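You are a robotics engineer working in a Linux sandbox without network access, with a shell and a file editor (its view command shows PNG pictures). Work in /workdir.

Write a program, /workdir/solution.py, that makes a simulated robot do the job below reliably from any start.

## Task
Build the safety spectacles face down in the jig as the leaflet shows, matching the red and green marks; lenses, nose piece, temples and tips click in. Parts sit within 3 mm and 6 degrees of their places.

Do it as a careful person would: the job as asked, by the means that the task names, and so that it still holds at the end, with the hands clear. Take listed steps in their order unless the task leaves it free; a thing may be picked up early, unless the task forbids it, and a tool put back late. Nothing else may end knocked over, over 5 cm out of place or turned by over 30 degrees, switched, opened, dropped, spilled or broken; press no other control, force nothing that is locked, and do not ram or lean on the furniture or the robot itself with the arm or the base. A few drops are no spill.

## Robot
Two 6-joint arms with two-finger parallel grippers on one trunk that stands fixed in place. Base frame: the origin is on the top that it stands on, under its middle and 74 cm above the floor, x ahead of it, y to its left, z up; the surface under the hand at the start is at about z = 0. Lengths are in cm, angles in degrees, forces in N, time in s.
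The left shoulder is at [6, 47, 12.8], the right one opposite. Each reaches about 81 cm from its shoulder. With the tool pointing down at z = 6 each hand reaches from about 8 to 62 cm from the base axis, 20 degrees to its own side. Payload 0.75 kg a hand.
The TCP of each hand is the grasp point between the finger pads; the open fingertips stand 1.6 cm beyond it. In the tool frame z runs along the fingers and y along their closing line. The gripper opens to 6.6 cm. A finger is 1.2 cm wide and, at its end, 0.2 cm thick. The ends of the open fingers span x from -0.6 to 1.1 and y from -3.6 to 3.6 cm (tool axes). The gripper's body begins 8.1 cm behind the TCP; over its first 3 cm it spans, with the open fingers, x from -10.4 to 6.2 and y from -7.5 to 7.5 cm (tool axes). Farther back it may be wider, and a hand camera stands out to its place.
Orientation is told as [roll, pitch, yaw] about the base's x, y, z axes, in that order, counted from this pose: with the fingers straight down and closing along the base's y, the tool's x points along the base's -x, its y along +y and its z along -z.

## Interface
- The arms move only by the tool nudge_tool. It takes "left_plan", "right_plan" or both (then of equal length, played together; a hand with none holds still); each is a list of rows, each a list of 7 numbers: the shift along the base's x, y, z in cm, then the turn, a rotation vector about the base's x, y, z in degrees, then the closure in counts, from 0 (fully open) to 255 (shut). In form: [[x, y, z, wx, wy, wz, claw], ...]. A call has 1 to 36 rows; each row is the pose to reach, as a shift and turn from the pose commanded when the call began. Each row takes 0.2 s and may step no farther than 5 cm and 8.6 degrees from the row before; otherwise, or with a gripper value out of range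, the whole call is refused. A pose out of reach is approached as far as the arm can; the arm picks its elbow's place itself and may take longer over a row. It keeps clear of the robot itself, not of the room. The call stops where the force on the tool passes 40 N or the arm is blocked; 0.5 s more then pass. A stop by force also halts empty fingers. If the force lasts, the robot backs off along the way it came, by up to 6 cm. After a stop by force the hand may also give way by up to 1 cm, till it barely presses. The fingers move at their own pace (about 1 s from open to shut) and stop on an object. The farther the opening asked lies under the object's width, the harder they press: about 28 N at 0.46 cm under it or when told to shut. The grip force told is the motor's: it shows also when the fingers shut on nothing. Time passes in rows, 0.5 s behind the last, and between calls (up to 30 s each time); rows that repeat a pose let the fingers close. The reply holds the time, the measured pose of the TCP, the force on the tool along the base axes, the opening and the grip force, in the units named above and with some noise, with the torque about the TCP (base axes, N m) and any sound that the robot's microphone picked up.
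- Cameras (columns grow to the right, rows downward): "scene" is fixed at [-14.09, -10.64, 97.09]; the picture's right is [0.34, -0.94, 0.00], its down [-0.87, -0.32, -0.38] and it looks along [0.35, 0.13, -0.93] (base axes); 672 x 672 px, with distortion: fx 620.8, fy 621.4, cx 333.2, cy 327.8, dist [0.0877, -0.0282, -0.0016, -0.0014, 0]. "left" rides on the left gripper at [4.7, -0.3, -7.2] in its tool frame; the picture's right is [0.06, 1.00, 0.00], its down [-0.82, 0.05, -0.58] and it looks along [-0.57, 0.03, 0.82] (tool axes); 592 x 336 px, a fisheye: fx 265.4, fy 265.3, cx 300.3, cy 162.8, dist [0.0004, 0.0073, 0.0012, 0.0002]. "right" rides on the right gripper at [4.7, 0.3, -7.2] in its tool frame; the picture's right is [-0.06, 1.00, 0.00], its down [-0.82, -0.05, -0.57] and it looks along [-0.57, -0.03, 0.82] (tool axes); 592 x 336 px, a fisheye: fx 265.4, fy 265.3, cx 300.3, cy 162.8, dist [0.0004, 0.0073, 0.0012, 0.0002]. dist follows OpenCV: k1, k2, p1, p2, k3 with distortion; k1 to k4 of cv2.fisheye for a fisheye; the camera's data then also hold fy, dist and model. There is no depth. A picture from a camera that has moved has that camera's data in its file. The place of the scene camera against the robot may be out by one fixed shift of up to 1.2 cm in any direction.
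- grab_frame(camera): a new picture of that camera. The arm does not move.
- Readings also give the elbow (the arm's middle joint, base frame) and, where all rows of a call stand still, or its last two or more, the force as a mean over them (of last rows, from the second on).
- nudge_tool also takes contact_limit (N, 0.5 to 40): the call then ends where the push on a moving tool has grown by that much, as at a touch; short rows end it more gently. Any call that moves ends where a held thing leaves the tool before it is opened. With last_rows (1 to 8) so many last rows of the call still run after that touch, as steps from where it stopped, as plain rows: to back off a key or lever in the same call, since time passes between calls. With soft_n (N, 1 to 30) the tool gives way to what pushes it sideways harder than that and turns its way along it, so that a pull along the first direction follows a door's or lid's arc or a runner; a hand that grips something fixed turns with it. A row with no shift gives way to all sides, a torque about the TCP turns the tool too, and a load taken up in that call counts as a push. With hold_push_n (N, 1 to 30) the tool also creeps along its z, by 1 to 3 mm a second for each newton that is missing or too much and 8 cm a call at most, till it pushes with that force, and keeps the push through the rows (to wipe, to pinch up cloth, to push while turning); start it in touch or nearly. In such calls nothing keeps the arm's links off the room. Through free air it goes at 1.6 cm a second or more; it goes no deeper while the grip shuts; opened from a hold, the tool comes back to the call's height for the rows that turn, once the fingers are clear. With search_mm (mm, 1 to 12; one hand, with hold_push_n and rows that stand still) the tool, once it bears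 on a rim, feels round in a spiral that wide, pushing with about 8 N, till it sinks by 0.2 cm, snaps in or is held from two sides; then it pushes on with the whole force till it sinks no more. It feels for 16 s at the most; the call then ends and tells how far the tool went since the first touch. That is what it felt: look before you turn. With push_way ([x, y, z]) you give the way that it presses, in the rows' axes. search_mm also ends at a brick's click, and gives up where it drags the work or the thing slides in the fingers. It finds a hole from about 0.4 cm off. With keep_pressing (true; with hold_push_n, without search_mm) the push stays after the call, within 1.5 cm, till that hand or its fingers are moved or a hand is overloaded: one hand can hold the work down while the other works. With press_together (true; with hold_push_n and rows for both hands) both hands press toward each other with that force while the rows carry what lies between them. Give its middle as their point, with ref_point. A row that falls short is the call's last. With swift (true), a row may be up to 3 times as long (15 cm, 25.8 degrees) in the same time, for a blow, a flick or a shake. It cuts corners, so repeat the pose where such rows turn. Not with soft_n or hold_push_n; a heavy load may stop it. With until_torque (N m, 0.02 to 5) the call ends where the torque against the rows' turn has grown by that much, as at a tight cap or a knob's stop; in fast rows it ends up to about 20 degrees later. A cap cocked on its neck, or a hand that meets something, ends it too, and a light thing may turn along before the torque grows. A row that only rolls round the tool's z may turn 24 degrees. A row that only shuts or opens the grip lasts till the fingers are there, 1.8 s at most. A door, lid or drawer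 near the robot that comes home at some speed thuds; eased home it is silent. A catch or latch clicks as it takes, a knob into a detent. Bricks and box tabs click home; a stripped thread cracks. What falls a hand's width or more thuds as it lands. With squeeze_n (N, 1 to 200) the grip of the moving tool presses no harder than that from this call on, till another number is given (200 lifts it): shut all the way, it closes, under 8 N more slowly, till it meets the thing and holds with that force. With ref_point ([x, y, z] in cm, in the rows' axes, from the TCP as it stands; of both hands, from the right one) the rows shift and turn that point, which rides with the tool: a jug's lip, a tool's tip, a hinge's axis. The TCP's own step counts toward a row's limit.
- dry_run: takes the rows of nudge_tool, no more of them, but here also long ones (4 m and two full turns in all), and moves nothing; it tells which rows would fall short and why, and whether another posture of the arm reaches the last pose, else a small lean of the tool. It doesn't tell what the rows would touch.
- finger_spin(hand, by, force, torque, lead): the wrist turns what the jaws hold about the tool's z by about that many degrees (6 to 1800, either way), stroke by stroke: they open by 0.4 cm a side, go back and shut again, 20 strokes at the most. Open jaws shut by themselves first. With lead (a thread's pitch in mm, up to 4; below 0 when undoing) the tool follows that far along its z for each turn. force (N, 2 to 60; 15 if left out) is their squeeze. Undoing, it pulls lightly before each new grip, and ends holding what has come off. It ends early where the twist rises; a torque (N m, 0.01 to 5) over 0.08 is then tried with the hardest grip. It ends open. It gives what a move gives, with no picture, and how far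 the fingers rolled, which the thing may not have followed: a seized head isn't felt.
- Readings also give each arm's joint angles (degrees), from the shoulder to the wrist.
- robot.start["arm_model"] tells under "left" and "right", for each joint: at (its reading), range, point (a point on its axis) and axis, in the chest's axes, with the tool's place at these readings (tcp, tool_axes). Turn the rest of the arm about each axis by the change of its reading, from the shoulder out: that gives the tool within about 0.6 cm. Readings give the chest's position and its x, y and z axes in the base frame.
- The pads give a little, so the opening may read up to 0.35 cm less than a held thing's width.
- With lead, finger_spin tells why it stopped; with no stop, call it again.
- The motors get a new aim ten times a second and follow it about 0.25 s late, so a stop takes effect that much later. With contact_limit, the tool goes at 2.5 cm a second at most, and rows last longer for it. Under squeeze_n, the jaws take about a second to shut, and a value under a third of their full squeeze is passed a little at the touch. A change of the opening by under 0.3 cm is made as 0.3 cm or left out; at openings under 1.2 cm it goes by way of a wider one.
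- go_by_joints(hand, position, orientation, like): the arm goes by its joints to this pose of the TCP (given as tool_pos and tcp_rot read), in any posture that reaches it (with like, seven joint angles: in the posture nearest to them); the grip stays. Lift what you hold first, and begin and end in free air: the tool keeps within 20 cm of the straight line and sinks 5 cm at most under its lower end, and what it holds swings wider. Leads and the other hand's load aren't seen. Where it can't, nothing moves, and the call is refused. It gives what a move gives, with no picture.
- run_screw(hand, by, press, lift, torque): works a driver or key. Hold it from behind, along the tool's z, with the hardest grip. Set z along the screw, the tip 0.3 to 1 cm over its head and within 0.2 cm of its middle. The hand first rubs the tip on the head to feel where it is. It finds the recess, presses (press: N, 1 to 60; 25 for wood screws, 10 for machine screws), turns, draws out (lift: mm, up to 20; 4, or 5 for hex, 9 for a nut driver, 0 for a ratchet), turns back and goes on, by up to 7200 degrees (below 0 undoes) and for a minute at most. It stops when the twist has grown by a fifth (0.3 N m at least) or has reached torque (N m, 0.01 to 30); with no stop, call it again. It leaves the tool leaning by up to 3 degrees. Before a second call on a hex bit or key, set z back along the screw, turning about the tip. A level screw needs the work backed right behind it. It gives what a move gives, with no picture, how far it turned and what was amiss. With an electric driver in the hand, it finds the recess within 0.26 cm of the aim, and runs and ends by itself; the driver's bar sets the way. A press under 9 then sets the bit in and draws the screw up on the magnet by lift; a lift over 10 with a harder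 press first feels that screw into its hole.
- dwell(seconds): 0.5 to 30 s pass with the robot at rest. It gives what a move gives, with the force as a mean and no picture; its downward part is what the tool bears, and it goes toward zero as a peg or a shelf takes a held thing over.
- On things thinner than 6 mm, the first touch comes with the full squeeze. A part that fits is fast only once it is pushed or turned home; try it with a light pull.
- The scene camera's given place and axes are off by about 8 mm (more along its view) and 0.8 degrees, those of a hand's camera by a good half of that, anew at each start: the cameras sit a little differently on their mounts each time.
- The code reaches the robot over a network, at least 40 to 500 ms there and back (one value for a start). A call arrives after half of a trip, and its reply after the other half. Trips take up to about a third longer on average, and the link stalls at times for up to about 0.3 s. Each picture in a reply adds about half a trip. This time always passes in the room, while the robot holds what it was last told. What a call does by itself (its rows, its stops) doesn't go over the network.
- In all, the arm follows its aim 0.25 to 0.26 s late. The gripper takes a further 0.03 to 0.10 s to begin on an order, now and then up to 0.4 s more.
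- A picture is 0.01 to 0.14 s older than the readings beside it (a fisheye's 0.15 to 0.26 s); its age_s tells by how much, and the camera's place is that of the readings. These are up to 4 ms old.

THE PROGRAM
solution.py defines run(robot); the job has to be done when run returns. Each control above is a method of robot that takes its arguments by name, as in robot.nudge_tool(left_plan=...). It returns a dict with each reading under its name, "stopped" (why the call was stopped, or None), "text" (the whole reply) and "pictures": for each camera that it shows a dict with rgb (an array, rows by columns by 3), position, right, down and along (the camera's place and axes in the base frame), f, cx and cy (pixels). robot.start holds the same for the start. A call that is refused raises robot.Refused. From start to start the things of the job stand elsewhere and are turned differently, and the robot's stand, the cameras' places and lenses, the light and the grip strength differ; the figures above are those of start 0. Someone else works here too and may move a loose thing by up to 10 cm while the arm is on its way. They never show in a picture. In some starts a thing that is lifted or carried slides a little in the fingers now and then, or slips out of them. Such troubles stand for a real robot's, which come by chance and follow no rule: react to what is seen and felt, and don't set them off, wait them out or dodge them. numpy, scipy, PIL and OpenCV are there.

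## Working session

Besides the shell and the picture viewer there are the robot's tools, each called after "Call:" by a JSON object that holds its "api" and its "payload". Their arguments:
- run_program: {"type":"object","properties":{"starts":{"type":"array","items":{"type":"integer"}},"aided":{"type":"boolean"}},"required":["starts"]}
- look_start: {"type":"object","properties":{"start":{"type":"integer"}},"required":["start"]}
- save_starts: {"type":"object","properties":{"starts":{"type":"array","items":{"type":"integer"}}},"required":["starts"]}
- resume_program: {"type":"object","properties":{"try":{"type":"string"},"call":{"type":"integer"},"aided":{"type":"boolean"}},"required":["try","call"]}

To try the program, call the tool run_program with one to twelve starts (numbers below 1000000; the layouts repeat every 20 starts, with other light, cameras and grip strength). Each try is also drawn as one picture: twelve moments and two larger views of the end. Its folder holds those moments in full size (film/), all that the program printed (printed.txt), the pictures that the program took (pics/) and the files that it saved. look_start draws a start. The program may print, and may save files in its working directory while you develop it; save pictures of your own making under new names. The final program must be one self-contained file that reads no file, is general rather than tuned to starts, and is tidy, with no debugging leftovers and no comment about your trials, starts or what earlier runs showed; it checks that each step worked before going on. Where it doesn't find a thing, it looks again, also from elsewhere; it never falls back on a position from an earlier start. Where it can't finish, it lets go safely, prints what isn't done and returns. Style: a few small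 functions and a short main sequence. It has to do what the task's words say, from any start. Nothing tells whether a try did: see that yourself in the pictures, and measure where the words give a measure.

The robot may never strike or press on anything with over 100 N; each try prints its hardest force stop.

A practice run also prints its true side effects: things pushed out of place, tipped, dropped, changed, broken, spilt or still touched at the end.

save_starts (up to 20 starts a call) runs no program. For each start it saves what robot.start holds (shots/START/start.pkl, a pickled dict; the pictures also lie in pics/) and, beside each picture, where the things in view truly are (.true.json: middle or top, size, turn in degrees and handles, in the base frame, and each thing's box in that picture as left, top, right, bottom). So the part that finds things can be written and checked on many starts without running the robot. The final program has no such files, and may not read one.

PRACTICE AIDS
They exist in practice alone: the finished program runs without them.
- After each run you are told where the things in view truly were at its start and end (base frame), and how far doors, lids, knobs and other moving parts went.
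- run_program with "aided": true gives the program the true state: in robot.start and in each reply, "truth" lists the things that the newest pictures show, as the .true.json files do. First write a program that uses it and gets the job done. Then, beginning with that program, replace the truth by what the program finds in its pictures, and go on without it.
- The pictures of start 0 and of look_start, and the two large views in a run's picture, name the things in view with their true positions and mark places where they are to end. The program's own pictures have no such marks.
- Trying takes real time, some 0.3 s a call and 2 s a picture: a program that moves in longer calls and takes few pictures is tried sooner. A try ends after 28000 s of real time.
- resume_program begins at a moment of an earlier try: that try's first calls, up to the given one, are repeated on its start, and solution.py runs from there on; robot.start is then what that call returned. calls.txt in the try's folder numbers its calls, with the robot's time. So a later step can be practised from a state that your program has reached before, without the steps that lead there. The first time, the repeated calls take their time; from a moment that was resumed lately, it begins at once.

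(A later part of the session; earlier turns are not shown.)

```bash
cd /workdir; cat src/6_arm.py src/7_cell.py
```

```text
# ---------------------------------------------------------------- arms

JOINTS = [0, 1, 3, 4, 5, 6]
UPPER_ARM, FOREARM, HAND, REACH = np.array([5.95, 0, 30]), 30., 20., 59.
LIMITS = np.radians([(-150, 150), (-95, 69), (15, 165), (-150, 150), (12, 120), (-168, 168)]).T
SLACK = np.array([.12, .9, .3, .25, .25, .25])  # degrees that a joint lets its aim run ahead before it follows
PAD = np.array([.33, 0, 1.7])  # the middle of the fingertips' ends in the tool frame
FULL_WIDTH = 6.6


def hold(point, turn=(0, 0, 0)):
    """The tool's pose with its fingertips at that point."""
    return pose(point, turn) @ DOWN @ pose(-PAD)


def backed(T, share=1.):
    """The tool's pose on its way to a grip or from it."""
    return raised(T @ pose((0, 0, -2.5 * share)), 1.5 * share)


class JointOffsets(Body):
    """True less told joint angles, in radians."""

    def __init__(self, world, name):
        super().__init__(world, name, None)
        self.angles = np.zeros(6)

    def correct(self, errors):
        self.angles = self.angles + errors


class Arm(Body):
    """An arm's geometry with its gripper and camera; T is the tool's true pose."""

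    def __init__(self, start, world, side):
        model = start['arm_model'][side]
        self.world, self.side = world, side
        self.shoulder = np.add(model['point'][1], start['chest position'])
        self.signs = np.where([1, 0, 0, 1, 0, 1], np.sign(model['axis'][0][2]), 1)
        self.fingers, self.gripper = {s: finger_shape(s) for s in (1, -1)}, gripper_shape()
        self.housing = Bulk([(self.gripper, np.eye(4))])
        self.read(start)
        self.offsets = JointOffsets(world, side + ' joints')
        super().__init__(world, side + ' hand', self.told)
        effect = np.zeros((len(world.cov), 6))
        effect[self.offsets.slot], effect[self.slot] = np.eye(6), self.twists(self.angles)
        effect *= np.radians([.8, .8, 1, 2.5, 2, 2.5])
        world.cov += effect @ effect.T
        world.loosen(self, .1, .2)
        eye = View(start['pictures'][side]).T
        self.camera = world.put(Body(world, side + ' camera', eye), self, eye)
        world.loosen(self.camera, (.32, .32, .8), .45)

    def read(self, reply):
        self.told = pose(reply[self.side + '_tool_pos'], reply[self.side + '_tcp_rot']) @ DOWN
        self.angles = np.radians(reply[self.side + '_joint angles'])[JOINTS]
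        self.width = reply[self.side + '_grip_width']
        self.force = np.array(reply[self.side + '_contact_force'])

    def links(self, angles):
        """The frame after each joint, with the number of the axis that it turns about."""
        T = np.eye(4)
        for offset, axis, angle in zip((self.shoulder, 0, UPPER_ARM, (0, 0, FOREARM), 0, 0), (2, 1, 1, 2, 1, 2),
                                       angles * self.signs):
            link, i, j = np.eye(4), (axis + 1) % 3, (axis + 2) % 3
            link[:3, 3], link[[i, i, j, j], [i, j, i, j]] = offset, (np.cos(angle), -np.sin(angle), np.sin(angle), np.cos(angle))
            T = T @ link
            yield T, axis

    def tool(self, angles):
        return list(self.links(angles))[-1][0] @ pose((0, 0, HAND))

    def twists(self, angles):
        return np.transpose([adjoint(T)[:, 3 + axis] for T, axis in self.links(angles)]) * self.signs

    def jacobian(self):
        """Shift and turn of the tool, in cm and degrees, for a degree of each joint."""
        twists = adjoint(pose(-self.told[:3, 3])) @ self.twists(self.angles)
        return np.vstack([np.radians(twists[:3]), twists[3:]])

    def posture(self, T, spare=0.):
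        """The told joint angles that put the tool truly at T; None if that is out of reach or too near the mast."""
        wrist = apply(T, (0, 0, -HAND)) - self.shoulder
        upper, span, out = norm(UPPER_ARM), norm(wrist), norm(wrist[:2])
        nearest = self.shoulder[:2] + wrist[:2] * np.clip(-self.shoulder[:2] @ wrist[:2] / out ** 2, 0, 1)
        if not 16 < span < upper + FOREARM or out < 10 or norm(nearest) < 8:
            return None
        crook, swing = np.arctan2(UPPER_ARM[0], UPPER_ARM[2]), np.arctan2(wrist[1], wrist[0])
        lean = np.arctan2(out, wrist[2]) - np.arccos((upper ** 2 + span ** 2 - FOREARM ** 2) / (2 * upper * span)) - crook
        bend = np.arccos((span ** 2 - upper ** 2 - FOREARM ** 2) / (2 * upper * FOREARM)) + crook
        turn = Rotation.from_euler('ZY', (swing, lean + bend)).inv() * Rotation.from_matrix(T[:3, :3])
        angles = np.r_[swing, lean, bend, turn.as_euler('ZYZ')] * self.signs - self.offsets.angles
        span = np.sqrt(upper ** 2 + FOREARM ** 2 + 2 * upper * FOREARM * np.cos(angles[2] - crook))
        inside = (angles > LIMITS[0] + spare / 20) & (angles < LIMITS[1] - spare / 20)
        return angles if inside.all() and span < REACH - spare else None

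    def follow(self):
        """Carries the hand, and what rides on it, on to the latest reading."""
        told, angles = self.told, self.angles
        self.read(self.world.reading)
        before, after = (self.tool(q + self.offsets.angles) @ inv(self.tool(q)) @ T
                         for T, q in ((told, angles), (self.told, self.angles)))
        step = after @ inv(before)
        self.world.move(self, step, self.offsets, self.twists(self.angles + self.offsets.angles)
                        - adjoint(step) @ self.twists(angles + self.offsets.angles))
        way = gap(self.told, told)
        far = min(1, norm(way[:3]) / 15 + norm(way[3:]) / 45) ** .5
        self.world.loosen(self, .012 + .08 * far, .05 + .15 * far)

    def jaws(self, width):
        return [(shape, pose((0, s * width / 2, 0))) for s, shape in self.fingers.items()]

    def solids(self):
        return [(shape, self.T @ T) for shape, T in self.jaws(self.width)] + [(self.gripper, self.T)]

    def load(self):
        return [body for body in self.world.riders(self) if body.shape]

    def bulk(self, width):
        """The gripper at that opening with what it holds, in the tool frame."""
        return Bulk(self.jaws(width) + [(self.gripper, np.eye(4))] + [(b.shape, inv(self.T) @ b.T) for b in self.load()])

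    def clears(self, obstacles, T, width):
        return obstacles.room(self.housing, T, 1) > .8 and obstacles.room(Bulk(self.jaws(width)), T, .1) > .03

    def strain(self, *poses):
        """How awkward the worst of these poses is for the arm."""
        postures = [self.posture(T, 1) for T in poses]
        return max(np.inf if q is None else 1.5 + abs(q) @ (0, 0, -.8, .3, 0, .5) for q in postures)

    def route(self, goal):
        """Postures that lead to the goal clear of things: ways grow from both ends, mostly upward, till two of them join."""
        obstacles, bulk, random = self.world.obstacles(self), self.bulk(self.width), self.world.random
        ends = [(T, obstacles.room(bulk, T, 2.5) - .15) for T in (self.T, goal)]

        def leg(a, b):
            return np.linspace(a, b, int(norm((b - a) * (28, 28, 24, 17, 17, 17))) + 2)

        def clear(a, b):
            return all(obstacles.room(bulk, T, 2.6) > min(margin, *(room + margin * norm(gap(T, E)[:3]) / 16 for E, room in ends))
                       for T in (self.tool(q + self.offsets.angles) for q in random.permutation(leg(a, b))))

        def straightened(stops):
            k = next((k for k in range(len(stops) - 1, 1, -1) if clear(stops[0], stops[k])), 1)
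            return [leg(stops[0], stops[k])] + (straightened(stops[k:]) if k < len(stops) - 1 else [])

        ways = [[self.angles]], [[self.posture(goal)]]
        expect(ways[1][0][0] is not None, f'the {self.side} hand does not reach there')
        for k, margin in enumerate(2.5 * .998 ** np.arange(1000)):
            way, other = (side[random.integers(len(side))] for side in (ways[k % 2], ways[1 - k % 2]))
            if k:
                T, size = self.tool(way[-1] + self.offsets.angles), random.uniform(.2, min(2, .8 + k / 60))
                shift, turn = random.normal((0, 0, 5), 2) * size, random.normal(0, 4, 3) * size
                way = way + [self.posture(pose(shift) @ T @ pose((0, 0, -2 * size), turn))]
                if way[-1] is None or not clear(*way[-2:]):
                    continue
                ways[k % 2].append(way)
            if clear(way[-1], other[-1]):
                return np.vstack(straightened((way + other[::-1])[::(1, -1)[k % 2]]))
        raise Trouble(f'no clear way for the {self.side} hand')


class Hand(Arm):
    """Moves an arm and looks through its camera."""

    def __init__(self, robot, world, side):
        super().__init__(robot.start, world, side)
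        self.robot, self.claw, self.parked = robot, 0, False
        self.lag = np.zeros(6)  # how far each joint's aim is ahead within its slack
        self.lead = np.zeros(3)  # how far the aim has run ahead since the tool last stood free

    def listen(self, reply):
        self.world.clicked |= any(word in str(reply.get('heard')) for word in ('snap', 'click'))
        return reply

    def look(self, *watched):
        """Takes a picture; what a hand holds and the watched parts may turn out to have shifted."""
        view = View(self.listen(self.robot.grab_frame(camera=self.side))['pictures'][self.side])
        self.follow()
        bodies = [body for body in self.world.bodies if body.shape and body.tracked]
        doubts = [(body, ((.25 * k, .03, .25 * k), (1, 7 * k, 1), body.base.T @ pose(PAD)))
                  for body in bodies if isinstance(body.base, Hand) for k in (1, 3)]
        self.world.observe(view, self.camera, bodies, doubts + [(body, (.25, 2.5)) for body in watched])
        return view

    def play(self, rows, **options):
        """Runs rows of shift and turn from the present aim, and notes how far the tool now lags behind it."""
        told, lag = self.told, self.jacobian() @ self.lag
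        plan = [[*map(float, row), self.claw] for row in rows]
        reply = self.world.reading = self.listen(self.robot.nudge_tool(**{self.side + '_plan': plan}, **options))
        self.follow()
        short = np.array(rows[-1]) - gap(self.told, told)
        self.lag = np.clip(np.linalg.lstsq(self.jacobian(), lag + short, rcond=1e-3)[0], -SLACK, SLACK)
        self.lead = self.lead + short[:3]
        self.stopped, self.parked = reply['stopped'], False
        if self.stopped:
            self.lag, self.lead = np.zeros(6), np.zeros(3)
            expect('left the tool' not in self.stopped, 'it slipped out of the fingers')

    def shift(self, way):
        """Moves the aim by a shift and a turn."""
        way = np.r_[way, np.zeros(6 - len(way))]
        rows = int(max(norm(way[:3]) / 2, norm(way[3:]) / 6)) + 1
        self.play([way * k / rows for k in range(1, min(rows, 36) + 1)])

    def grip(self, width):
        """Opens or shuts the fingers to that width."""
        self.claw = int(np.clip(255 * (1 - width / FULL_WIDTH), 0, 255))
        self.play([np.zeros(6)] * 4)

    def step(self, goal):
        """Moves towards a pose, taking up the slack of the joints that have to turn back."""
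        jacobian, way = self.jacobian(), gap(goal, self.T)
        turns = np.linalg.lstsq(jacobian, way, rcond=1e-3)[0]
        wanted = SLACK * np.clip(turns / (.08 + .05 * SLACK), -1, 1)
        self.shift(way + jacobian @ np.where((wanted - self.lag) * turns > 0, wanted - self.lag, 0))

    def go(self, goal, within=.4, tries=10):
        """Brings the tool straight to a pose, till the fingertips lie within that of their place along each axis."""
        self.lead = np.zeros(3)
        for _ in range(tries):
            if abs(apply(goal, PAD) - apply(self.T, PAD)).max() < within and norm(gap(goal, self.T)[3:]) < 1 + 3 * within:
                return True
            self.step(goal)
            if self.stopped or self.force[2] > 11 or norm(self.force) > 20:
                self.relax()
                break
        return False

    def sink(self, body, goal, pace, push, give=3., care=0):
        """Lowers the tool without turning it and steers the body that rides on it to the goal's place.

        With care it goes slower while it is off to a side. It ends at a click, once it pushes that much harder,
        is pushed aside hard, or once the aim has run ahead by `give`.
        """
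        limit, lead = max(self.force[2], 1) + push, self.lead[2]
        while (way := goal[:3, 3] - body.T[:3, 3])[2] < -.03 and not self.world.clicked:
            off = norm(way[:2]) + 1e-9
            self.shift([*way[:2] * np.clip(.04 / off, .5, 1), -np.clip(-way[2] - care * off, .05, pace)])
            if self.stopped or self.force[2] > limit or norm(self.force[:2]) > 22 or lead - self.lead[2] > give:
                break

    def feel(self):
        """Lets the robot feel round for the hole under what it holds, and push it in."""
        self.play([np.zeros(6)] * 5, hold_push_n=15, push_way=[0, 0, -1], search_mm=2.5)

    def relax(self):
        """Takes back what the aim has run ahead, so that the tool presses no more."""
        self.shift(-self.lead)

    def lift(self, height):
        start = self.T
        for up in np.linspace(.7, height, int(height / 1.2) + 1):
            self.step(raised(start, up))

    def withdraw(self):
        start = self.T
        for share in (.2, .5, 1):
            self.step(backed(start, share))

    def travel(self, goal, within=.6):
        """Takes the tool to a pose by a clear way."""
        poses = [self.tool(q) for q in self.route(goal)]
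        for k in range(0, len(poses) - 1, 24):
            self.play([gap(T, poses[k]) for T in poses[k + 1:k + 25]])
            expect(not self.stopped, f'the {self.side} hand was stopped: {self.stopped}')
        self.go(goal, within, tries=4)


# ---------------------------------------------------------------- the cell

# A pinch closes along the y of its frame, the fingertips `depth` beyond its origin. It serves best at `pitch`; with none, it
# only serves to lay the part down elsewhere.
Pinch = namedtuple('Pinch', 'origin turn width depth cost pitch', defaults=[None])
# A part's outline usually has about that `area`; on a table it rests at one of its `rolls`. At `mouth` over its seat it first
# meets what takes it. If it has `play`, it drops into place from that far aside and from under `low`; if not, it is held
# till it clicks.
Kind = namedtuple('Kind', 'material area rolls mouth play low pinches')
ALONG_X, ALONG_Y, ALONG_Z = (0, 0, 90), (0, 0, 0), (90, 0, 0)
FRAME = Kind('blue', 18, (0,), .6, .25, .85, (
    Pinch((BRIDGE_X, 0, .3), ALONG_X, 1.26, .1, 0, -12), *(Pinch((0, 3.3 * s, .3), ALONG_X, 4.8, .1, 4, -12) for s in (1, -1))))
LENS = Kind('amber', 15, (0,), .25, .2, 1.1, (
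    Pinch((0, 0, .3), ALONG_X, 3.89, .05, 0, -15), *(Pinch((0, 0, .3), (0, 0, yaw), 5., .05, 5) for yaw in (-40, 0, 40))))
NOSE = Kind('grey', 4, (0,), .52, 0, 0, (
    Pinch((.15, 0, .5), ALONG_Y, 1.52, .2, 0, -10), Pinch((.1, 0, .19), ALONG_Z, 1.42, .35, 2),
    *(Pinch((.2, .22 * s, .22), (45 * s, 0, 0), 1.72, .3, 2) for s in (1, -1)),
    *(Pinch((-.91, .85 * s, .4), ALONG_X, 2.97, .35, 6) for s in (1, -1))))
TEMPLE = Kind('blue', 5, (90, -90), .82, 0, 0, (
    Pinch((0, 0, 3.6), ALONG_Y, .39, .6, 0, -35), Pinch((0, 0, 3.4), ALONG_X, .88, .35, 1, -40),
    Pinch((0, 0, 4.8), ALONG_X, .88, .35, 3, -40), Pinch((0, 0, 7.5), ALONG_X, .72, .35, 9, -40)))
SHIELD = Kind('clear', 8, (90, -90), 10.45, .4, 7.5, (
    Pinch((-1.38, 0, .85), ALONG_X, 4.02, .35, 0, -40), Pinch((0, 0, 1.2), ALONG_Y, .78, .4, 4, -35),
    Pinch((-1.25, 0, 1.8), ALONG_Z, 3.6, .35, 4)))
TIP = Kind('orange', 4, (90, -90), 1.66, 0, 0, (
    Pinch((0, 0, 1.2), ALONG_X, 1.01, .35, 0, -50), Pinch((0, 0, 1.2), ALONG_Y, .61, .5, 4, -50),
    Pinch((-1.11, 0, 3.78), (-40, 0, 90), .98, .35, 4)))


class Part(Body):
    """A part of the spectacles, which belongs at `place` on `home`. Its shape is None while it has to be found."""

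    def __init__(self, world, name, kind, model, home, place):
        super().__init__(world, name, np.eye(4))
        self.kind, self.model, self.home, self.place = kind, model, home, place
        self.colour, self.radius = name.split()[0], norm(np.ptp(model.wire, axis=0)) / 2
        self.clicked, self.rolls = False, kind.rolls
        self.tries = self.misses = self.jams = 0  # in all, of the fingers, and in the seat

    def seat(self, offset=(0, 0, 0)):
        return self.home.T @ pose(np.add(self.place, offset))

    def height(self):
        return (inv(self.seat()) @ self.T)[2, 3]

    def mouth(self):
        """How high over its seat the held part first meets what takes it; with a lens, the fingers may do so before."""
        if self.kind is not LENS:
            return self.kind.mouth
        return max(self.kind.mouth, .4 - apply(inv(self.T) @ self.base.T, Bulk(self.base.jaws(0)).wire)[:, 2].min())

    def near_seat(self, aside, above, turn):
        way = gap(inv(self.seat()) @ self.T, np.eye(4))
        return bool(self.shape) and norm(way[:2]) < aside and abs(way[2]) < above and norm(way[3:]) < turn

    def supports(self):
        """The parts that it is built on."""
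        return [*self.home.supports(), self.home] if isinstance(self.home, Part) else []

    def seen(self):
        return (self.match or 0) > (.35 if self.kind is SHIELD else .5)

    def done(self):
        if self.kind is FRAME or self.kind is SHIELD:
            return not isinstance(self.base, Hand) and self.near_seat(*((.25, .17, 2.5) if self.kind is FRAME else (.3, .3, 9)))
        return self.clicked


class Cell:
    """The robot's two hands, the bench and the parts, these in the order in which they go in."""

    def __init__(self, robot):
        self.robot, self.world, self.parts = robot, World(robot.start), []
        world = self.world
        self.hands = [Hand(robot, world, side) for side in ('left', 'right')]
        self.overhead = Body(world, 'scene camera', View(robot.start['pictures']['scene']).T)
        world.loosen(self.overhead, (.7, .7, 1.3), .6)
        Body(world, 'stand', np.eye(4), stand_shape()).tracked = False
        self.bench = Body(world, 'bench', pose((26, 0, 0)), bench_shape())
        world.loosen(self.bench, (6, 9, .1), (.05, .05, 1))
        self.leaflet = Body(world, 'leaflet', np.eye(4))
        frame = self.frame = self.add('frame', FRAME, frame_shape(), self.bench, (0, 0, 3.01),
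                                      (-3.5, 25.02, 2.4), (.4, .3, .03), (.5, .5, 2))
        for colour, side in SIDES.items():
            self.add(colour + ' lens', LENS, lens_shape(colour), frame, (0, RIM_Y * side, .29), (6, 25.02 + 5 * side, 2.6))
        self.add('nose piece', NOSE, nose_shape(), frame, (BRIDGE_X, 0, .59), (-3, -30.02, 1.43))
        temples = {side: self.add(colour + ' temple', TEMPLE, temple_shape(colour), frame, (SOCKET_X, SOCKET_Y * side, .28),
                                  (4.97, -20.02 + 2.5 * side, .6), .03, (.5, 1, 1)) for colour, side in reversed(SIDES.items())}
        for colour, side in reversed(SIDES.items()):
            self.add(colour + ' side shield', SHIELD, shield_shape(), temples[side], (0, 0, .8),
                     (-2.5, -20.02 + 2.5 * side, 1.43), .02, (.5, .5, 2))
        for colour, side in SIDES.items():
            self.add(colour + ' side ear tip', TIP, tip_shape(), temples[side], (0, 0, 9.59),
                     (5.03, -30.02 - 2.5 * side, 1.43), .03, (1, 3, 2))

    def add(self, name, kind, model, home, place, holder, *play):
        """A part is first looked for at its holder in the tray; where that leaves it little play, by its edges."""
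        part = self.world.put(Part(self.world, name, kind, model, home, place), self.bench, self.bench.T @ pose(holder))
        if play:
            part.shape = model
            self.world.loosen(part, *play)
        self.parts.append(part)
        return part

    def settle(self):
        """Finds the bench and the leaflet from above, then lets each hand find itself against the bench."""
        world, leaflet, pictures = self.world, self.leaflet, self.robot.start['pictures']
        world.fit(View(pictures['scene']), self.overhead, [self.bench])
        for hand in self.hands:
            world.fit(View(pictures[hand.side]), hand.camera, [hand])
        world.put(leaflet, self.bench, self.bench.T @ pose((16, -6, 0))).shape = leaflet_shape()
        view, known = self.survey(), world.remember()
        world.loosen(leaflet, (3, 6, .2), (.3, 1, 12))
        world.fit(view, self.overhead, [leaflet])
        found = leaflet.T
        world.recall(known)
        leaflet.T, leaflet.tracked = found, False
        for hand in reversed(self.hands):
            self.face(self.use(hand), apply(self.bench.T, (0, hand.shoulder[1] / 3, 2)), 26, 0, [])
            hand.look()

    def survey(self):
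        """A picture from the scene camera with the hands out of the way."""
        for hand in self.hands:
            self.park(hand)
        view = View(self.robot.grab_frame(camera='scene')['pictures']['scene'])
        self.world.fit(view, self.overhead, [self.bench])
        return view

    def nudged(self):
        """Admits that the frame may have shifted between its pins."""
        self.world.loosen(self.frame, (.04, .04, .005), (.03, .05, .3))

    def level(self):
        """A frame that is between the pins lies flat on the jig."""
        world, frame = self.world, self.frame
        x, y, *_, yaw = gap(frame.T, frame.seat())
        world.move(frame, pose((x, y, 0)) @ frame.seat() @ pose(turn=(0, 0, yaw)) @ inv(frame.T))
        for part in world.riders(frame):
            world.loosen(world.put(part, part.base, part.T), .02, .1 if part is frame else 1)
        self.nudged()

    def park(self, hand):
        if not hand.parked:
            side = np.sign(hand.shoulder[1])
            hand.travel(hold((27, 44 * side, 24), (0, 0, -20 * side)), 2)
            hand.parked = True

    def use(self, hand):
        """Clears the bench for this hand."""
        for other in self.hands:
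            if other is not hand:
                self.park(other)
        return hand

    def face(self, hand, target, distance, tilt, earlier):
        """Brings the hand's camera to see a point, across the lines of sight from the earlier places; False if it cannot."""
        eye, lines = (inv(hand.T) @ hand.camera.T)[:3, 3], [(place - target) / norm(place - target) for place in earlier]
        obstacles, bulk, choices = self.world.obstacles(hand), hand.bulk(FULL_WIDTH), []
        for yaw, pitch, far in product(range(0, 360, 20), range(-45, 16, 15), (distance, distance + 4, distance + 8)):
            T = pose(target, (0, pitch, yaw)) @ DOWN @ pose(-eye - far * np.array([-.37, 0, .93]))
            angles, sight = hand.posture(T, .5), (apply(T, eye) - target) / far
            if angles is not None and all(norm(sight - line) > .5 for line in lines) and (room := obstacles.room(bulk, T, 2.5)) > 1.8:
                hidden = 1.5 - obstacles.distance(target + np.linspace(2.5, far, 30)[:, None] * sight, 1.5)
                alike = sum((sight[:2] @ line[:2]) ** 2 for line in lines)
                choices.append((norm(angles - hand.angles) / 2 + abs(pitch - tilt) / 30 + far / 5 + hidden + 8 * alike - room, T))
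        if choices:
            hand.travel(min(choices, key=lambda choice: choice[0])[1], 1.2)
            if hand.width < FULL_WIDTH - .5:
                hand.grip(FULL_WIDTH)
        return bool(choices)

    def helpers(self, hand, target):
        """The other hand, if it can watch this one's work from the side."""
        return [other for other in self.hands if other is not hand and self.face(other, target, 17, -30, [hand.camera.T[:3, 3]])]

    def sighting(self, part, target, distance, earlier=()):
        """What the nearer hand sees of a part at a point, first from above, then from the side; None if it cannot look."""
        hand = self.use(min(self.hands, key=lambda h: norm(h.shoulder - target) + 6 * h.parked))
        if self.face(hand, target, distance, -30 * bool(earlier), [sighting.eye[:3, 3] for sighting in earlier]):
            return Sighting(self.world, hand.look(), hand.camera, part)

    def leads(self, part):
        """Places where a lost part may be: where it was, and what the scene camera and the hands show of its colour."""
        last = np.append(part.T[:2, 3], np.clip(part.T[2, 3], 1, 3))
        if part.kind is not NOSE or part.base is not self.bench:
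            yield last
        yield from Sighting(self.world, self.survey(), self.overhead, part).places(last, 100)[:3]
        stations = [np.array((x, y, 1.)) for x in (9, 25, 40) for y in (-38, -14, 10, 34)]
        for station in sorted(stations, key=lambda station: norm(station - last)):
            if sighting := self.sighting(part, station, 28):
                yield from sighting.places(station, 16)[:2]

    def examine(self, part, place):
        """Looks at a place from three or four sides; if the part is made out there, it is known from then on."""
        sightings = []
        while len(sightings) < 4 and (sighting := self.sighting(part, place, 11 + 2.2 * part.radius, sightings)):
            sightings.append(sighting)
            near = sighting.places(place, 6 + part.radius)
            if len(sightings) < 3 and not near:
                return False
            place = near[0] if len(sightings) == 1 else place
            if len(sightings) > 2 and self.make_out(part, sightings, place):
                return True
        return len(sightings) == 2 and self.make_out(part, sightings, place)

    def make_out(self, part, sightings, place):
        """Of the poses in which the part's outline fits, takes the one in which its edges do so best, if any."""
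        now = self.world.remember()
        trials = [(share / 2 + match, memory) for T, share in recognise(part, sightings, place, self.world.random)
                  for match, memory in [self.trial(part, T, sightings, place)] if match > .5]
        self.world.recall(max(trials, key=lambda trial: trial[0], default=(0, now))[1])
        return bool(trials)

    def trial(self, part, T, sightings, place):
        """Lays the part on the edges in one sighting after another; tells how well that went, and the world as it then is."""
        world, matches = self.world, []
        for sighting in sightings:
            world.recall(sighting.memory)
            world.move(part, T @ inv(part.T))
            world.put(part, self.bench, T).shape = part.model
            world.loosen(part, (.12, .12, .1), 3, pose_from_axes(place, sighting.eye[:3, :3].T))
            world.fit(sighting.view, sighting.camera, [part])
            T, matches = part.T, matches + [part.match or 0]
        sunk = -world.obstacles(part, self.leaflet).distance(apply(T, part.model.wire), 0)
        world.move(part, pose((0, 0, sunk)))
        world.loosen(part, .1, 2)
        twin = {sighting.dot(part) for sighting in sightings} - {None} == {False}  # the other lens, upside down
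        return np.mean(matches) - max(0, sunk - .3) - twin, world.remember()

    def find(self, part):
        expect(any(self.examine(part, place) for place in self.leads(part)), 'it is nowhere to be seen')
```

```bash
cd /workdir; cat src/8_skills.py
```

```text
# ---------------------------------------------------------------- choosing grips

# T is the tool's pose on the part. The grip lasts down to `slide` over the seat; if that is None, it does not get there.
Grip = namedtuple('Grip', 'cost hand T pinch opening slide')
TRIES = 8
LIFT = 3.5
DETOUR = 35  # what it costs to lay a part down and take it anew
ASIDE = [(0, 0), (0, 0), (0, .06), (0, -.06), (.06, 0), (-.06, 0), (0, .12), (0, -.12)]  # from the seat, try by try


def laid(T, roll, slant):
    """The turn nearest to that roll in which a part, held by this grip, leaves the hand no more slanted than that."""
    along = (pose(turn=(roll, 0, 0)) @ T)[:3, 2]
    axis, tilt = np.cross(-along, (0, 0, 1)), np.radians(max(0, lean(-along) - slant))
    return screw((0, 0, 0, *axis / (norm(axis) + 1e-9) * tilt)) @ pose(turn=(roll, 0, 0)), tilt


def pinches(cell, part):
    """The pinches on a part and on what has clicked into it, each with its frame on the part."""
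    for rider in cell.world.riders(part):
        if rider is part or rider.clicked:
            yield from ((pinch, inv(part.T) @ rider.T @ pose(pinch.origin, pinch.turn)) for pinch in rider.kind.pinches)


def grips(cell, part):
    """All the grips that a hand reaches, each with its cost."""
    for (pinch, origin), flip, pitch in product(pinches(cell, part), (0, 180), range(-180, 180, 5)):
        T = origin @ hold((0, 0, 0), (0, pitch, flip)) @ pose((0, 0, pinch.depth))
        pick, slant = part.T @ T, lean(-(part.T @ T)[:3, 2])
        for hand in cell.hands if slant < 62 else ():
            cost = pinch.cost + max(0, slant - 45) / 5 + hand.strain(pick, backed(pick), raised(pick, LIFT))
            if cost == np.inf:
                continue
            costs = {slide: 1.5 * slide + abs(pitch - pinch.pitch) / 8 + hand.strain(*seat_poses(part, T, slide))
                     for slide in ((2.5, 6.5) if part.kind is SHIELD else (.25,)) if pinch.pitch and abs(pitch) < 66}
            costs[None] = DETOUR + 14 * min(laid(T, roll, 45)[1] for roll in part.rolls) + slant / 20
            for slide, (shallow, margin) in product(costs, ((0, 1.4), (0, .7), (.15, .7), (.3, .7), (.45, .7), (.6, .7))):
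                if costs[slide] < np.inf and shallow < pinch.depth + .3:
                    yield Grip(cost + costs[slide] + 6 * shallow - margin, hand, T @ pose((0, 0, -shallow)), pinch,
                               pinch.width + margin, slide)


def seat_poses(part, T, slide):
    low = part.seat((0, 0, slide)) @ T
    return low, backed(low), part.seat((0, 0, part.kind.mouth + 2.5)) @ T


def cheapest_grip(cell, part):
    others = cell.world.obstacles(part, *cell.hands)
    own = Bulk([(rider.shape, inv(part.T) @ rider.T) for rider in cell.world.riders(part) if rider.shape])
    for grip in sorted(grips(cell, part), key=lambda grip: grip.cost):
        poses = [part.T @ grip.T, backed(part.T @ grip.T), *(seat_poses(part, grip.T, grip.slide) if grip.slide else ())]
        if all(grip.hand.clears(others, T, grip.opening) for T in poses) and grip.hand.clears(own, grip.T, grip.pinch.width + .3):
            return grip
    return Grip(np.inf, *[None] * 5)


def choose_grip(cell, part):
    grip = cheapest_grip(cell, part)
    if grip.slide or part.kind is not TEMPLE:
        return grip
    part.T = part.T @ pose(turn=(0, 0, 180))  # a temple is the same either way round
    return cheapest_grip(cell, part)


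def grip_if(cell, part, moved, T):
    """The best grip on a part, were that other part, or itself, at pose T."""
    moved.T, T = T, moved.T
    grip, moved.T = choose_grip(cell, part), T
    return grip


def next_part(cell):
    """The first part that is not in yet; of a pair, the one that has failed less or leaves the better grips for both."""
    def cost(first, second):
        return choose_grip(cell, first).cost + grip_if(cell, second, first, first.seat()).cost

    def turn(part):
        return part.base not in cell.hands, [p.kind for p in cell.parts].index(part.kind), part.tries // 4

    waiting = sorted((part for part in cell.parts if not part.done()), key=turn)
    pair = [part for part in waiting if turn(part) == turn(waiting[0]) and part.shape and part.base is cell.bench]
    if len(pair) == 2 and cost(*pair[::-1]) < cost(*pair) - 1:
        return pair[1]
    return waiting[0] if waiting else None


# ---------------------------------------------------------------- handling parts

def confirm(hand, part):
    """Looks whether the part still lies where it is thought to."""
    hand.look(part)
    if not part.seen():
        part.shape = None
        raise Trouble('it is not where it was')


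def holds(hand, part):
    return part.base is hand and hand.width > part.grip.pinch.width / 2 - .05


def take(cell, part):
    grip = part.grip = choose_grip(cell, part)
    if not grip.hand:
        part.shape = None
        raise Trouble('there is no room to grip it')
    hand = cell.use(grip.hand)
    hand.grip(grip.opening)
    hand.travel(backed(part.T @ grip.T))
    confirm(hand, part)
    expect(not part.done(), 'it is in its seat after all')
    hand.go(backed(part.T @ grip.T, .4), .25)
    confirm(hand, part)
    hand.go(part.T @ grip.T @ pose((0, 0, .12 * part.misses)), .09, tries=14)
    hand.grip(0)
    if not (-.55 if grip.slide else -.8) < hand.width - grip.pinch.width < .3:
        hand.grip(grip.opening)
        hand.withdraw()
        cell.world.loosen(part, .3, 4)
        part.misses += 1
        raise Trouble('the fingers missed it')
    part.base, part.misses = hand, 0
    aside = apply(inv(hand.T) @ part.T @ grip.T, PAD)[1]
    cell.world.move(part, pose(-aside * hand.T[:3, 1]))
    cell.world.loosen(part, (.08, .04, .08), (2, 3, 2), hand.T @ pose(PAD))
    hand.lift(LIFT)
    check_load(cell, part)


def check_load(cell, part, helpers=()):
    hand = part.base
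    expect(holds(hand, part), 'it slipped out of the fingers')
    cell.world.loosen(part, (.02, .005, .02), (.2, 1, .2), hand.T @ pose(PAD))
    for onlooker in (hand, *helpers):
        onlooker.look(*part.supports())


def carried(part, offset):
    """The tool's pose that brings the part that far from its seat."""
    return part.seat(offset) @ inv(part.T) @ part.base.T


def reaches_seat(cell, part):
    """Whether the hand can bring the part to its seat as it has come to lie in the fingers."""
    hand, slide, obstacles = part.base, part.grip.slide, cell.world.obstacles(*cell.hands)
    return slide and all(hand.posture(T) is not None and obstacles.room(hand.housing, T) > 0
                         for T in seat_poses(part, inv(part.T) @ hand.T, slide))


def hover(cell, part, aside, helpers):
    """Brings the part just over the mouth of its seat, from above, so that the joints' slack is taken up."""
    hand, mouth = part.base, part.mouth()
    hand.go(carried(part, (*aside, mouth + 2.5)), .3)
    check_load(cell, part, helpers)
    expect(reaches_seat(cell, part), 'it has turned in the fingers')
    hand.step(carried(part, (*aside, mouth + 2.1)))
    hand.sink(part, part.seat((*aside, mouth + 1.5)), .25, 10)
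    if norm(gap(part.seat(), part.T)[3:]) > .7:
        hand.step(carried(part, (*aside, min(part.height() - .2, mouth + 1.3))))
    hand.sink(part, part.seat((*aside, mouth + .9)), .25, 10)
    check_load(cell, part, helpers)
    hand.sink(part, part.seat((*aside, mouth + .25)), .2, 10, care=8)
    hand.lead = np.zeros(3)


def lay(hand, part, aside):
    """Lowers the frame till it touches, and a lens till it nearly does."""
    hand.sink(part, part.seat((*aside, part.mouth() + .15 if part.kind is LENS else 0)), .12, 3, give=.25)


def thread(hand, part, aside):
    """Slides a shield down its temple."""
    if engage(hand, part, aside, give=1):
        hand.sink(part, part.seat((*aside, part.grip.slide)), .55, 4)


def plug(hand, part, aside):
    """Pushes a part in till it clicks; a tip's temple would give way to feeling round."""
    if not engage(hand, part, aside, give=1 if part.kind is TIP else .35) and part.kind is not TIP:
        hand.relax()
        hand.feel()
    if part.near_seat(.35, part.kind.mouth - .17, 10):
        hand.sink(part, part.seat((*aside, -.5)), .25, 28, give=6)


def engage(hand, part, aside, give):
    hand.sink(part, part.seat((*aside, part.kind.mouth - .4)), .15, 4.5, give)
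    return hand.world.clicked or part.height() < part.kind.mouth - .17


def back_out(cell, part):
    hand = part.base
    hand.lift(max(1, part.kind.mouth + 2.5 - part.height()))
    cell.world.loosen(part, (.05, .01, .05), (.5, 2, .5), hand.T @ pose(PAD))


def insert(cell, part):
    """Tries the part in its seat, each time a little farther from where that is seen to be, and lets it go there."""
    hand, mouth = part.base, part.kind.mouth
    enter = {FRAME: lay, LENS: lay, SHIELD: thread}.get(part.kind, plug)
    cell.use(hand).travel(carried(part, (0, 0, mouth + 2.7)))
    helpers = cell.helpers(hand, part.seat((0, 0, mouth + .5))[:3, 3])
    for aside in np.multiply(ASIDE, 1 + part.jams % 3):
        hover(cell, part, aside, helpers)
        enter(hand, part, aside)
        hand.relax()
        if part is not cell.frame:
            cell.nudged()
        if part.kind.play and not cell.world.clicked:
            check_load(cell, part, helpers)
        if cell.world.clicked or part.near_seat(part.kind.play, part.kind.low, 7):
            return leave(cell, part, helpers)
        back_out(cell, part)
    part.jams += 1
    raise Trouble('it does not go in')


def let_go(part, base):
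    hand, part.base = part.base, base
    hand.grip(part.grip.opening)
    hand.withdraw()


def leave(cell, part, helpers):
    """Lets go of a part in or over its seat, and looks where it has come to rest."""
    hand = part.base
    let_go(part, part.home)
    cell.world.move(part, part.seat() @ inv(part.T))
    for rider in cell.world.riders(part):
        cell.world.loosen(cell.world.put(rider, rider.base, rider.T), .03, 1)
    if not cell.world.clicked:
        cell.world.loosen(part, (.08, .08, .1), 1)
    inspect(cell, part, (hand, *helpers))


def inspect(cell, part, onlookers):
    """Looks at a part at its seat. Unless it has clicked it must show well there, if need be from more sides, or counts as lost."""
    clicked, eyes, proof = cell.world.clicked, [], 0
    for k, hand in enumerate([*onlookers, onlookers[0], onlookers[0]]):
        if k >= len(onlookers) and (clicked or proof > .35 or not cell.face(cell.use(hand), part.T[:3, 3], 15, -30, eyes)):
            break
        hand.look(*part.supports(), *[part] * (not clicked))
        eyes.append(hand.camera.T[:3, 3])
        proof += max(0, (part.match or 0) - .35)
    if not (clicked or proof > .35):
        part.shape = None


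def press(cell, lens):
    """Pushes a lens home with the shut fingertips, drawing it to the middle of its rim as they bear on it."""
    hand = lens.grip.hand
    touch = raised(lens.grip.T, .25)
    spot = pose((lens.T - lens.seat())[:3, 3]) @ lens.seat() @ touch
    cell.use(hand).grip(0)
    hand.travel(raised(spot, 2), .3)
    hand.step(raised(spot, 1.4))
    hand.sink(hand, raised(spot, .3), .25, 10)
    hand.lead = np.zeros(3)
    hand.sink(hand, raised(spot, -.8), .2, 3)
    hand.sink(hand, raised(lens.seat() @ touch, -.8), .3, 25, give=6, care=5)
    hand.relax()
    hand.lift(3)
    if cell.world.clicked:
        cell.world.put(lens, lens.home, lens.seat())
    cell.world.loosen(lens, *((.03, 1) if cell.world.clicked else (.2, 3)))
    cell.nudged()
    inspect(cell, lens, [hand])


def resting_places(cell, part):
    """Free places on the table where the hand can lay its part, in random order: cost, the tool's pose, the part's at rest."""
    hand, grip, random = part.base, inv(part.T) @ part.base.T, cell.world.random
    obstacles, bulk = cell.world.obstacles(hand), hand.bulk(part.grip.opening)
    for x, y, yaw, slant in random.uniform((9, -48, 0, 25), (48, 48, 360, 70), (20000, 4)):
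        spot, roll = pose((x, y, 0), (0, 0, yaw)), random.choice(part.rolls)
        turn, tilt = laid(grip, roll, slant)
        rest, tilted = (raised(spot @ T, -apply(T, part.model.wire)[:, 2].min()) for T in (pose(turn=(roll, 0, 0)), turn))
        tool, around = tilted @ grip, apply(rest, part.model.wire) * (1, 1, 0) + (0, 0, 3)
        cost = hand.strain(tool, raised(tool, 3)) + 25 * tilt + norm(rest[:3, 3] - cell.bench.T[:3, 3]) / 15
        if (cost < np.inf and obstacles.distance(around, 3) > 2.8 and hand.clears(obstacles, raised(tool, .4), part.grip.opening)
                and obstacles.room(bulk, raised(tool, 2.5), 3) > 2):
            yield cost, tool, rest


def best_place(cell, part):
    """The tool's pose that lays the part where it is best taken up again; if no place serves, it is to be turned over next."""
    choices = []
    for cost, tool, rest in sorted(islice(resting_places(cell, part), 200), key=lambda place: place[0])[:100]:
        if sum(direct for _, direct, _, _ in choices) < 5:
            again = grip_if(cell, part, part, rest)
            choices.append((cost + again.cost, bool(again.slide), rest, tool))
    expect(choices, 'there is no free place to lay it down')
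    _, direct, rest, tool = min(choices, key=lambda choice: choice[0])
    if not direct:
        part.rolls = [-90 * round(rest[2, 1])]
    return tool


def set_down(cell, part):
    hand, goal = part.base, best_place(cell, part)
    hand.travel(raised(goal, 2.5))
    hand.look()
    hand.step(raised(goal, 1.5))
    hand.sink(hand, raised(goal, .6), .3, 10)
    hand.lead = np.zeros(3)
    hand.sink(hand, raised(goal, -1), .2, 4.5, give=.5)
    hand.relax()
    let_go(part, None)
    part.shape = None


def mount(cell, part):
    """Brings one part from wherever it is into its seat, or at least into a better position for that."""
    cell.world.clicked = False
    if not part.shape:
        cell.find(part)
    if part.base in cell.hands or not (part.done() or part.kind is LENS and part.near_seat(.2, .25, 5)):
        if part.base not in cell.hands:
            take(cell, part)
        if not reaches_seat(cell, part):
            return set_down(cell, part)
        insert(cell, part)
    if part.kind is LENS and not cell.world.clicked and part.near_seat(.8, .6, 10):
        press(cell, part)
    part.clicked = cell.world.clicked
    expect(part.done(), 'it is not in its seat')
    if part is cell.frame:
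        cell.level()


def recover(cell, part):
    """After a trouble the hand gets clear of the seat; what has left it lies there or has to be found again."""
    hand = part.base
    if hand in cell.hands:
        hand.grip(0)
        at_seat = part.near_seat(.6, part.kind.mouth + .5, 15)
        if cell.world.clicked or at_seat and not holds(hand, part):
            leave(cell, part, ())
        elif at_seat:
            back_out(cell, part)
        elif not holds(hand, part):
            part.base = part.shape = None
            hand.lift(3)
    part.clicked = cell.world.clicked


def attempt(cell, step, thing):
    """Runs a step; True unless it met with trouble."""
    try:
        step(cell, thing)
        return True
    except (Trouble, cell.robot.Refused) as trouble:
        print(f'{thing.name}: {trouble}')
        return False


def run(robot):
    cell = Cell(robot)
    cell.settle()
    while (part := next_part(cell)) and part.tries < TRIES:
        part.tries += 1
        if not attempt(cell, mount, part):
            attempt(cell, recover, part)
    if part and part.base in cell.hands:
        attempt(cell, set_down, part)
    for hand in cell.hands:
        attempt(cell, Cell.park, hand)
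    missing = [part.name for part in cell.parts if not part.done()]
    print('Not done: ' + ', '.join(missing) if missing else 'The spectacles are built.')
```

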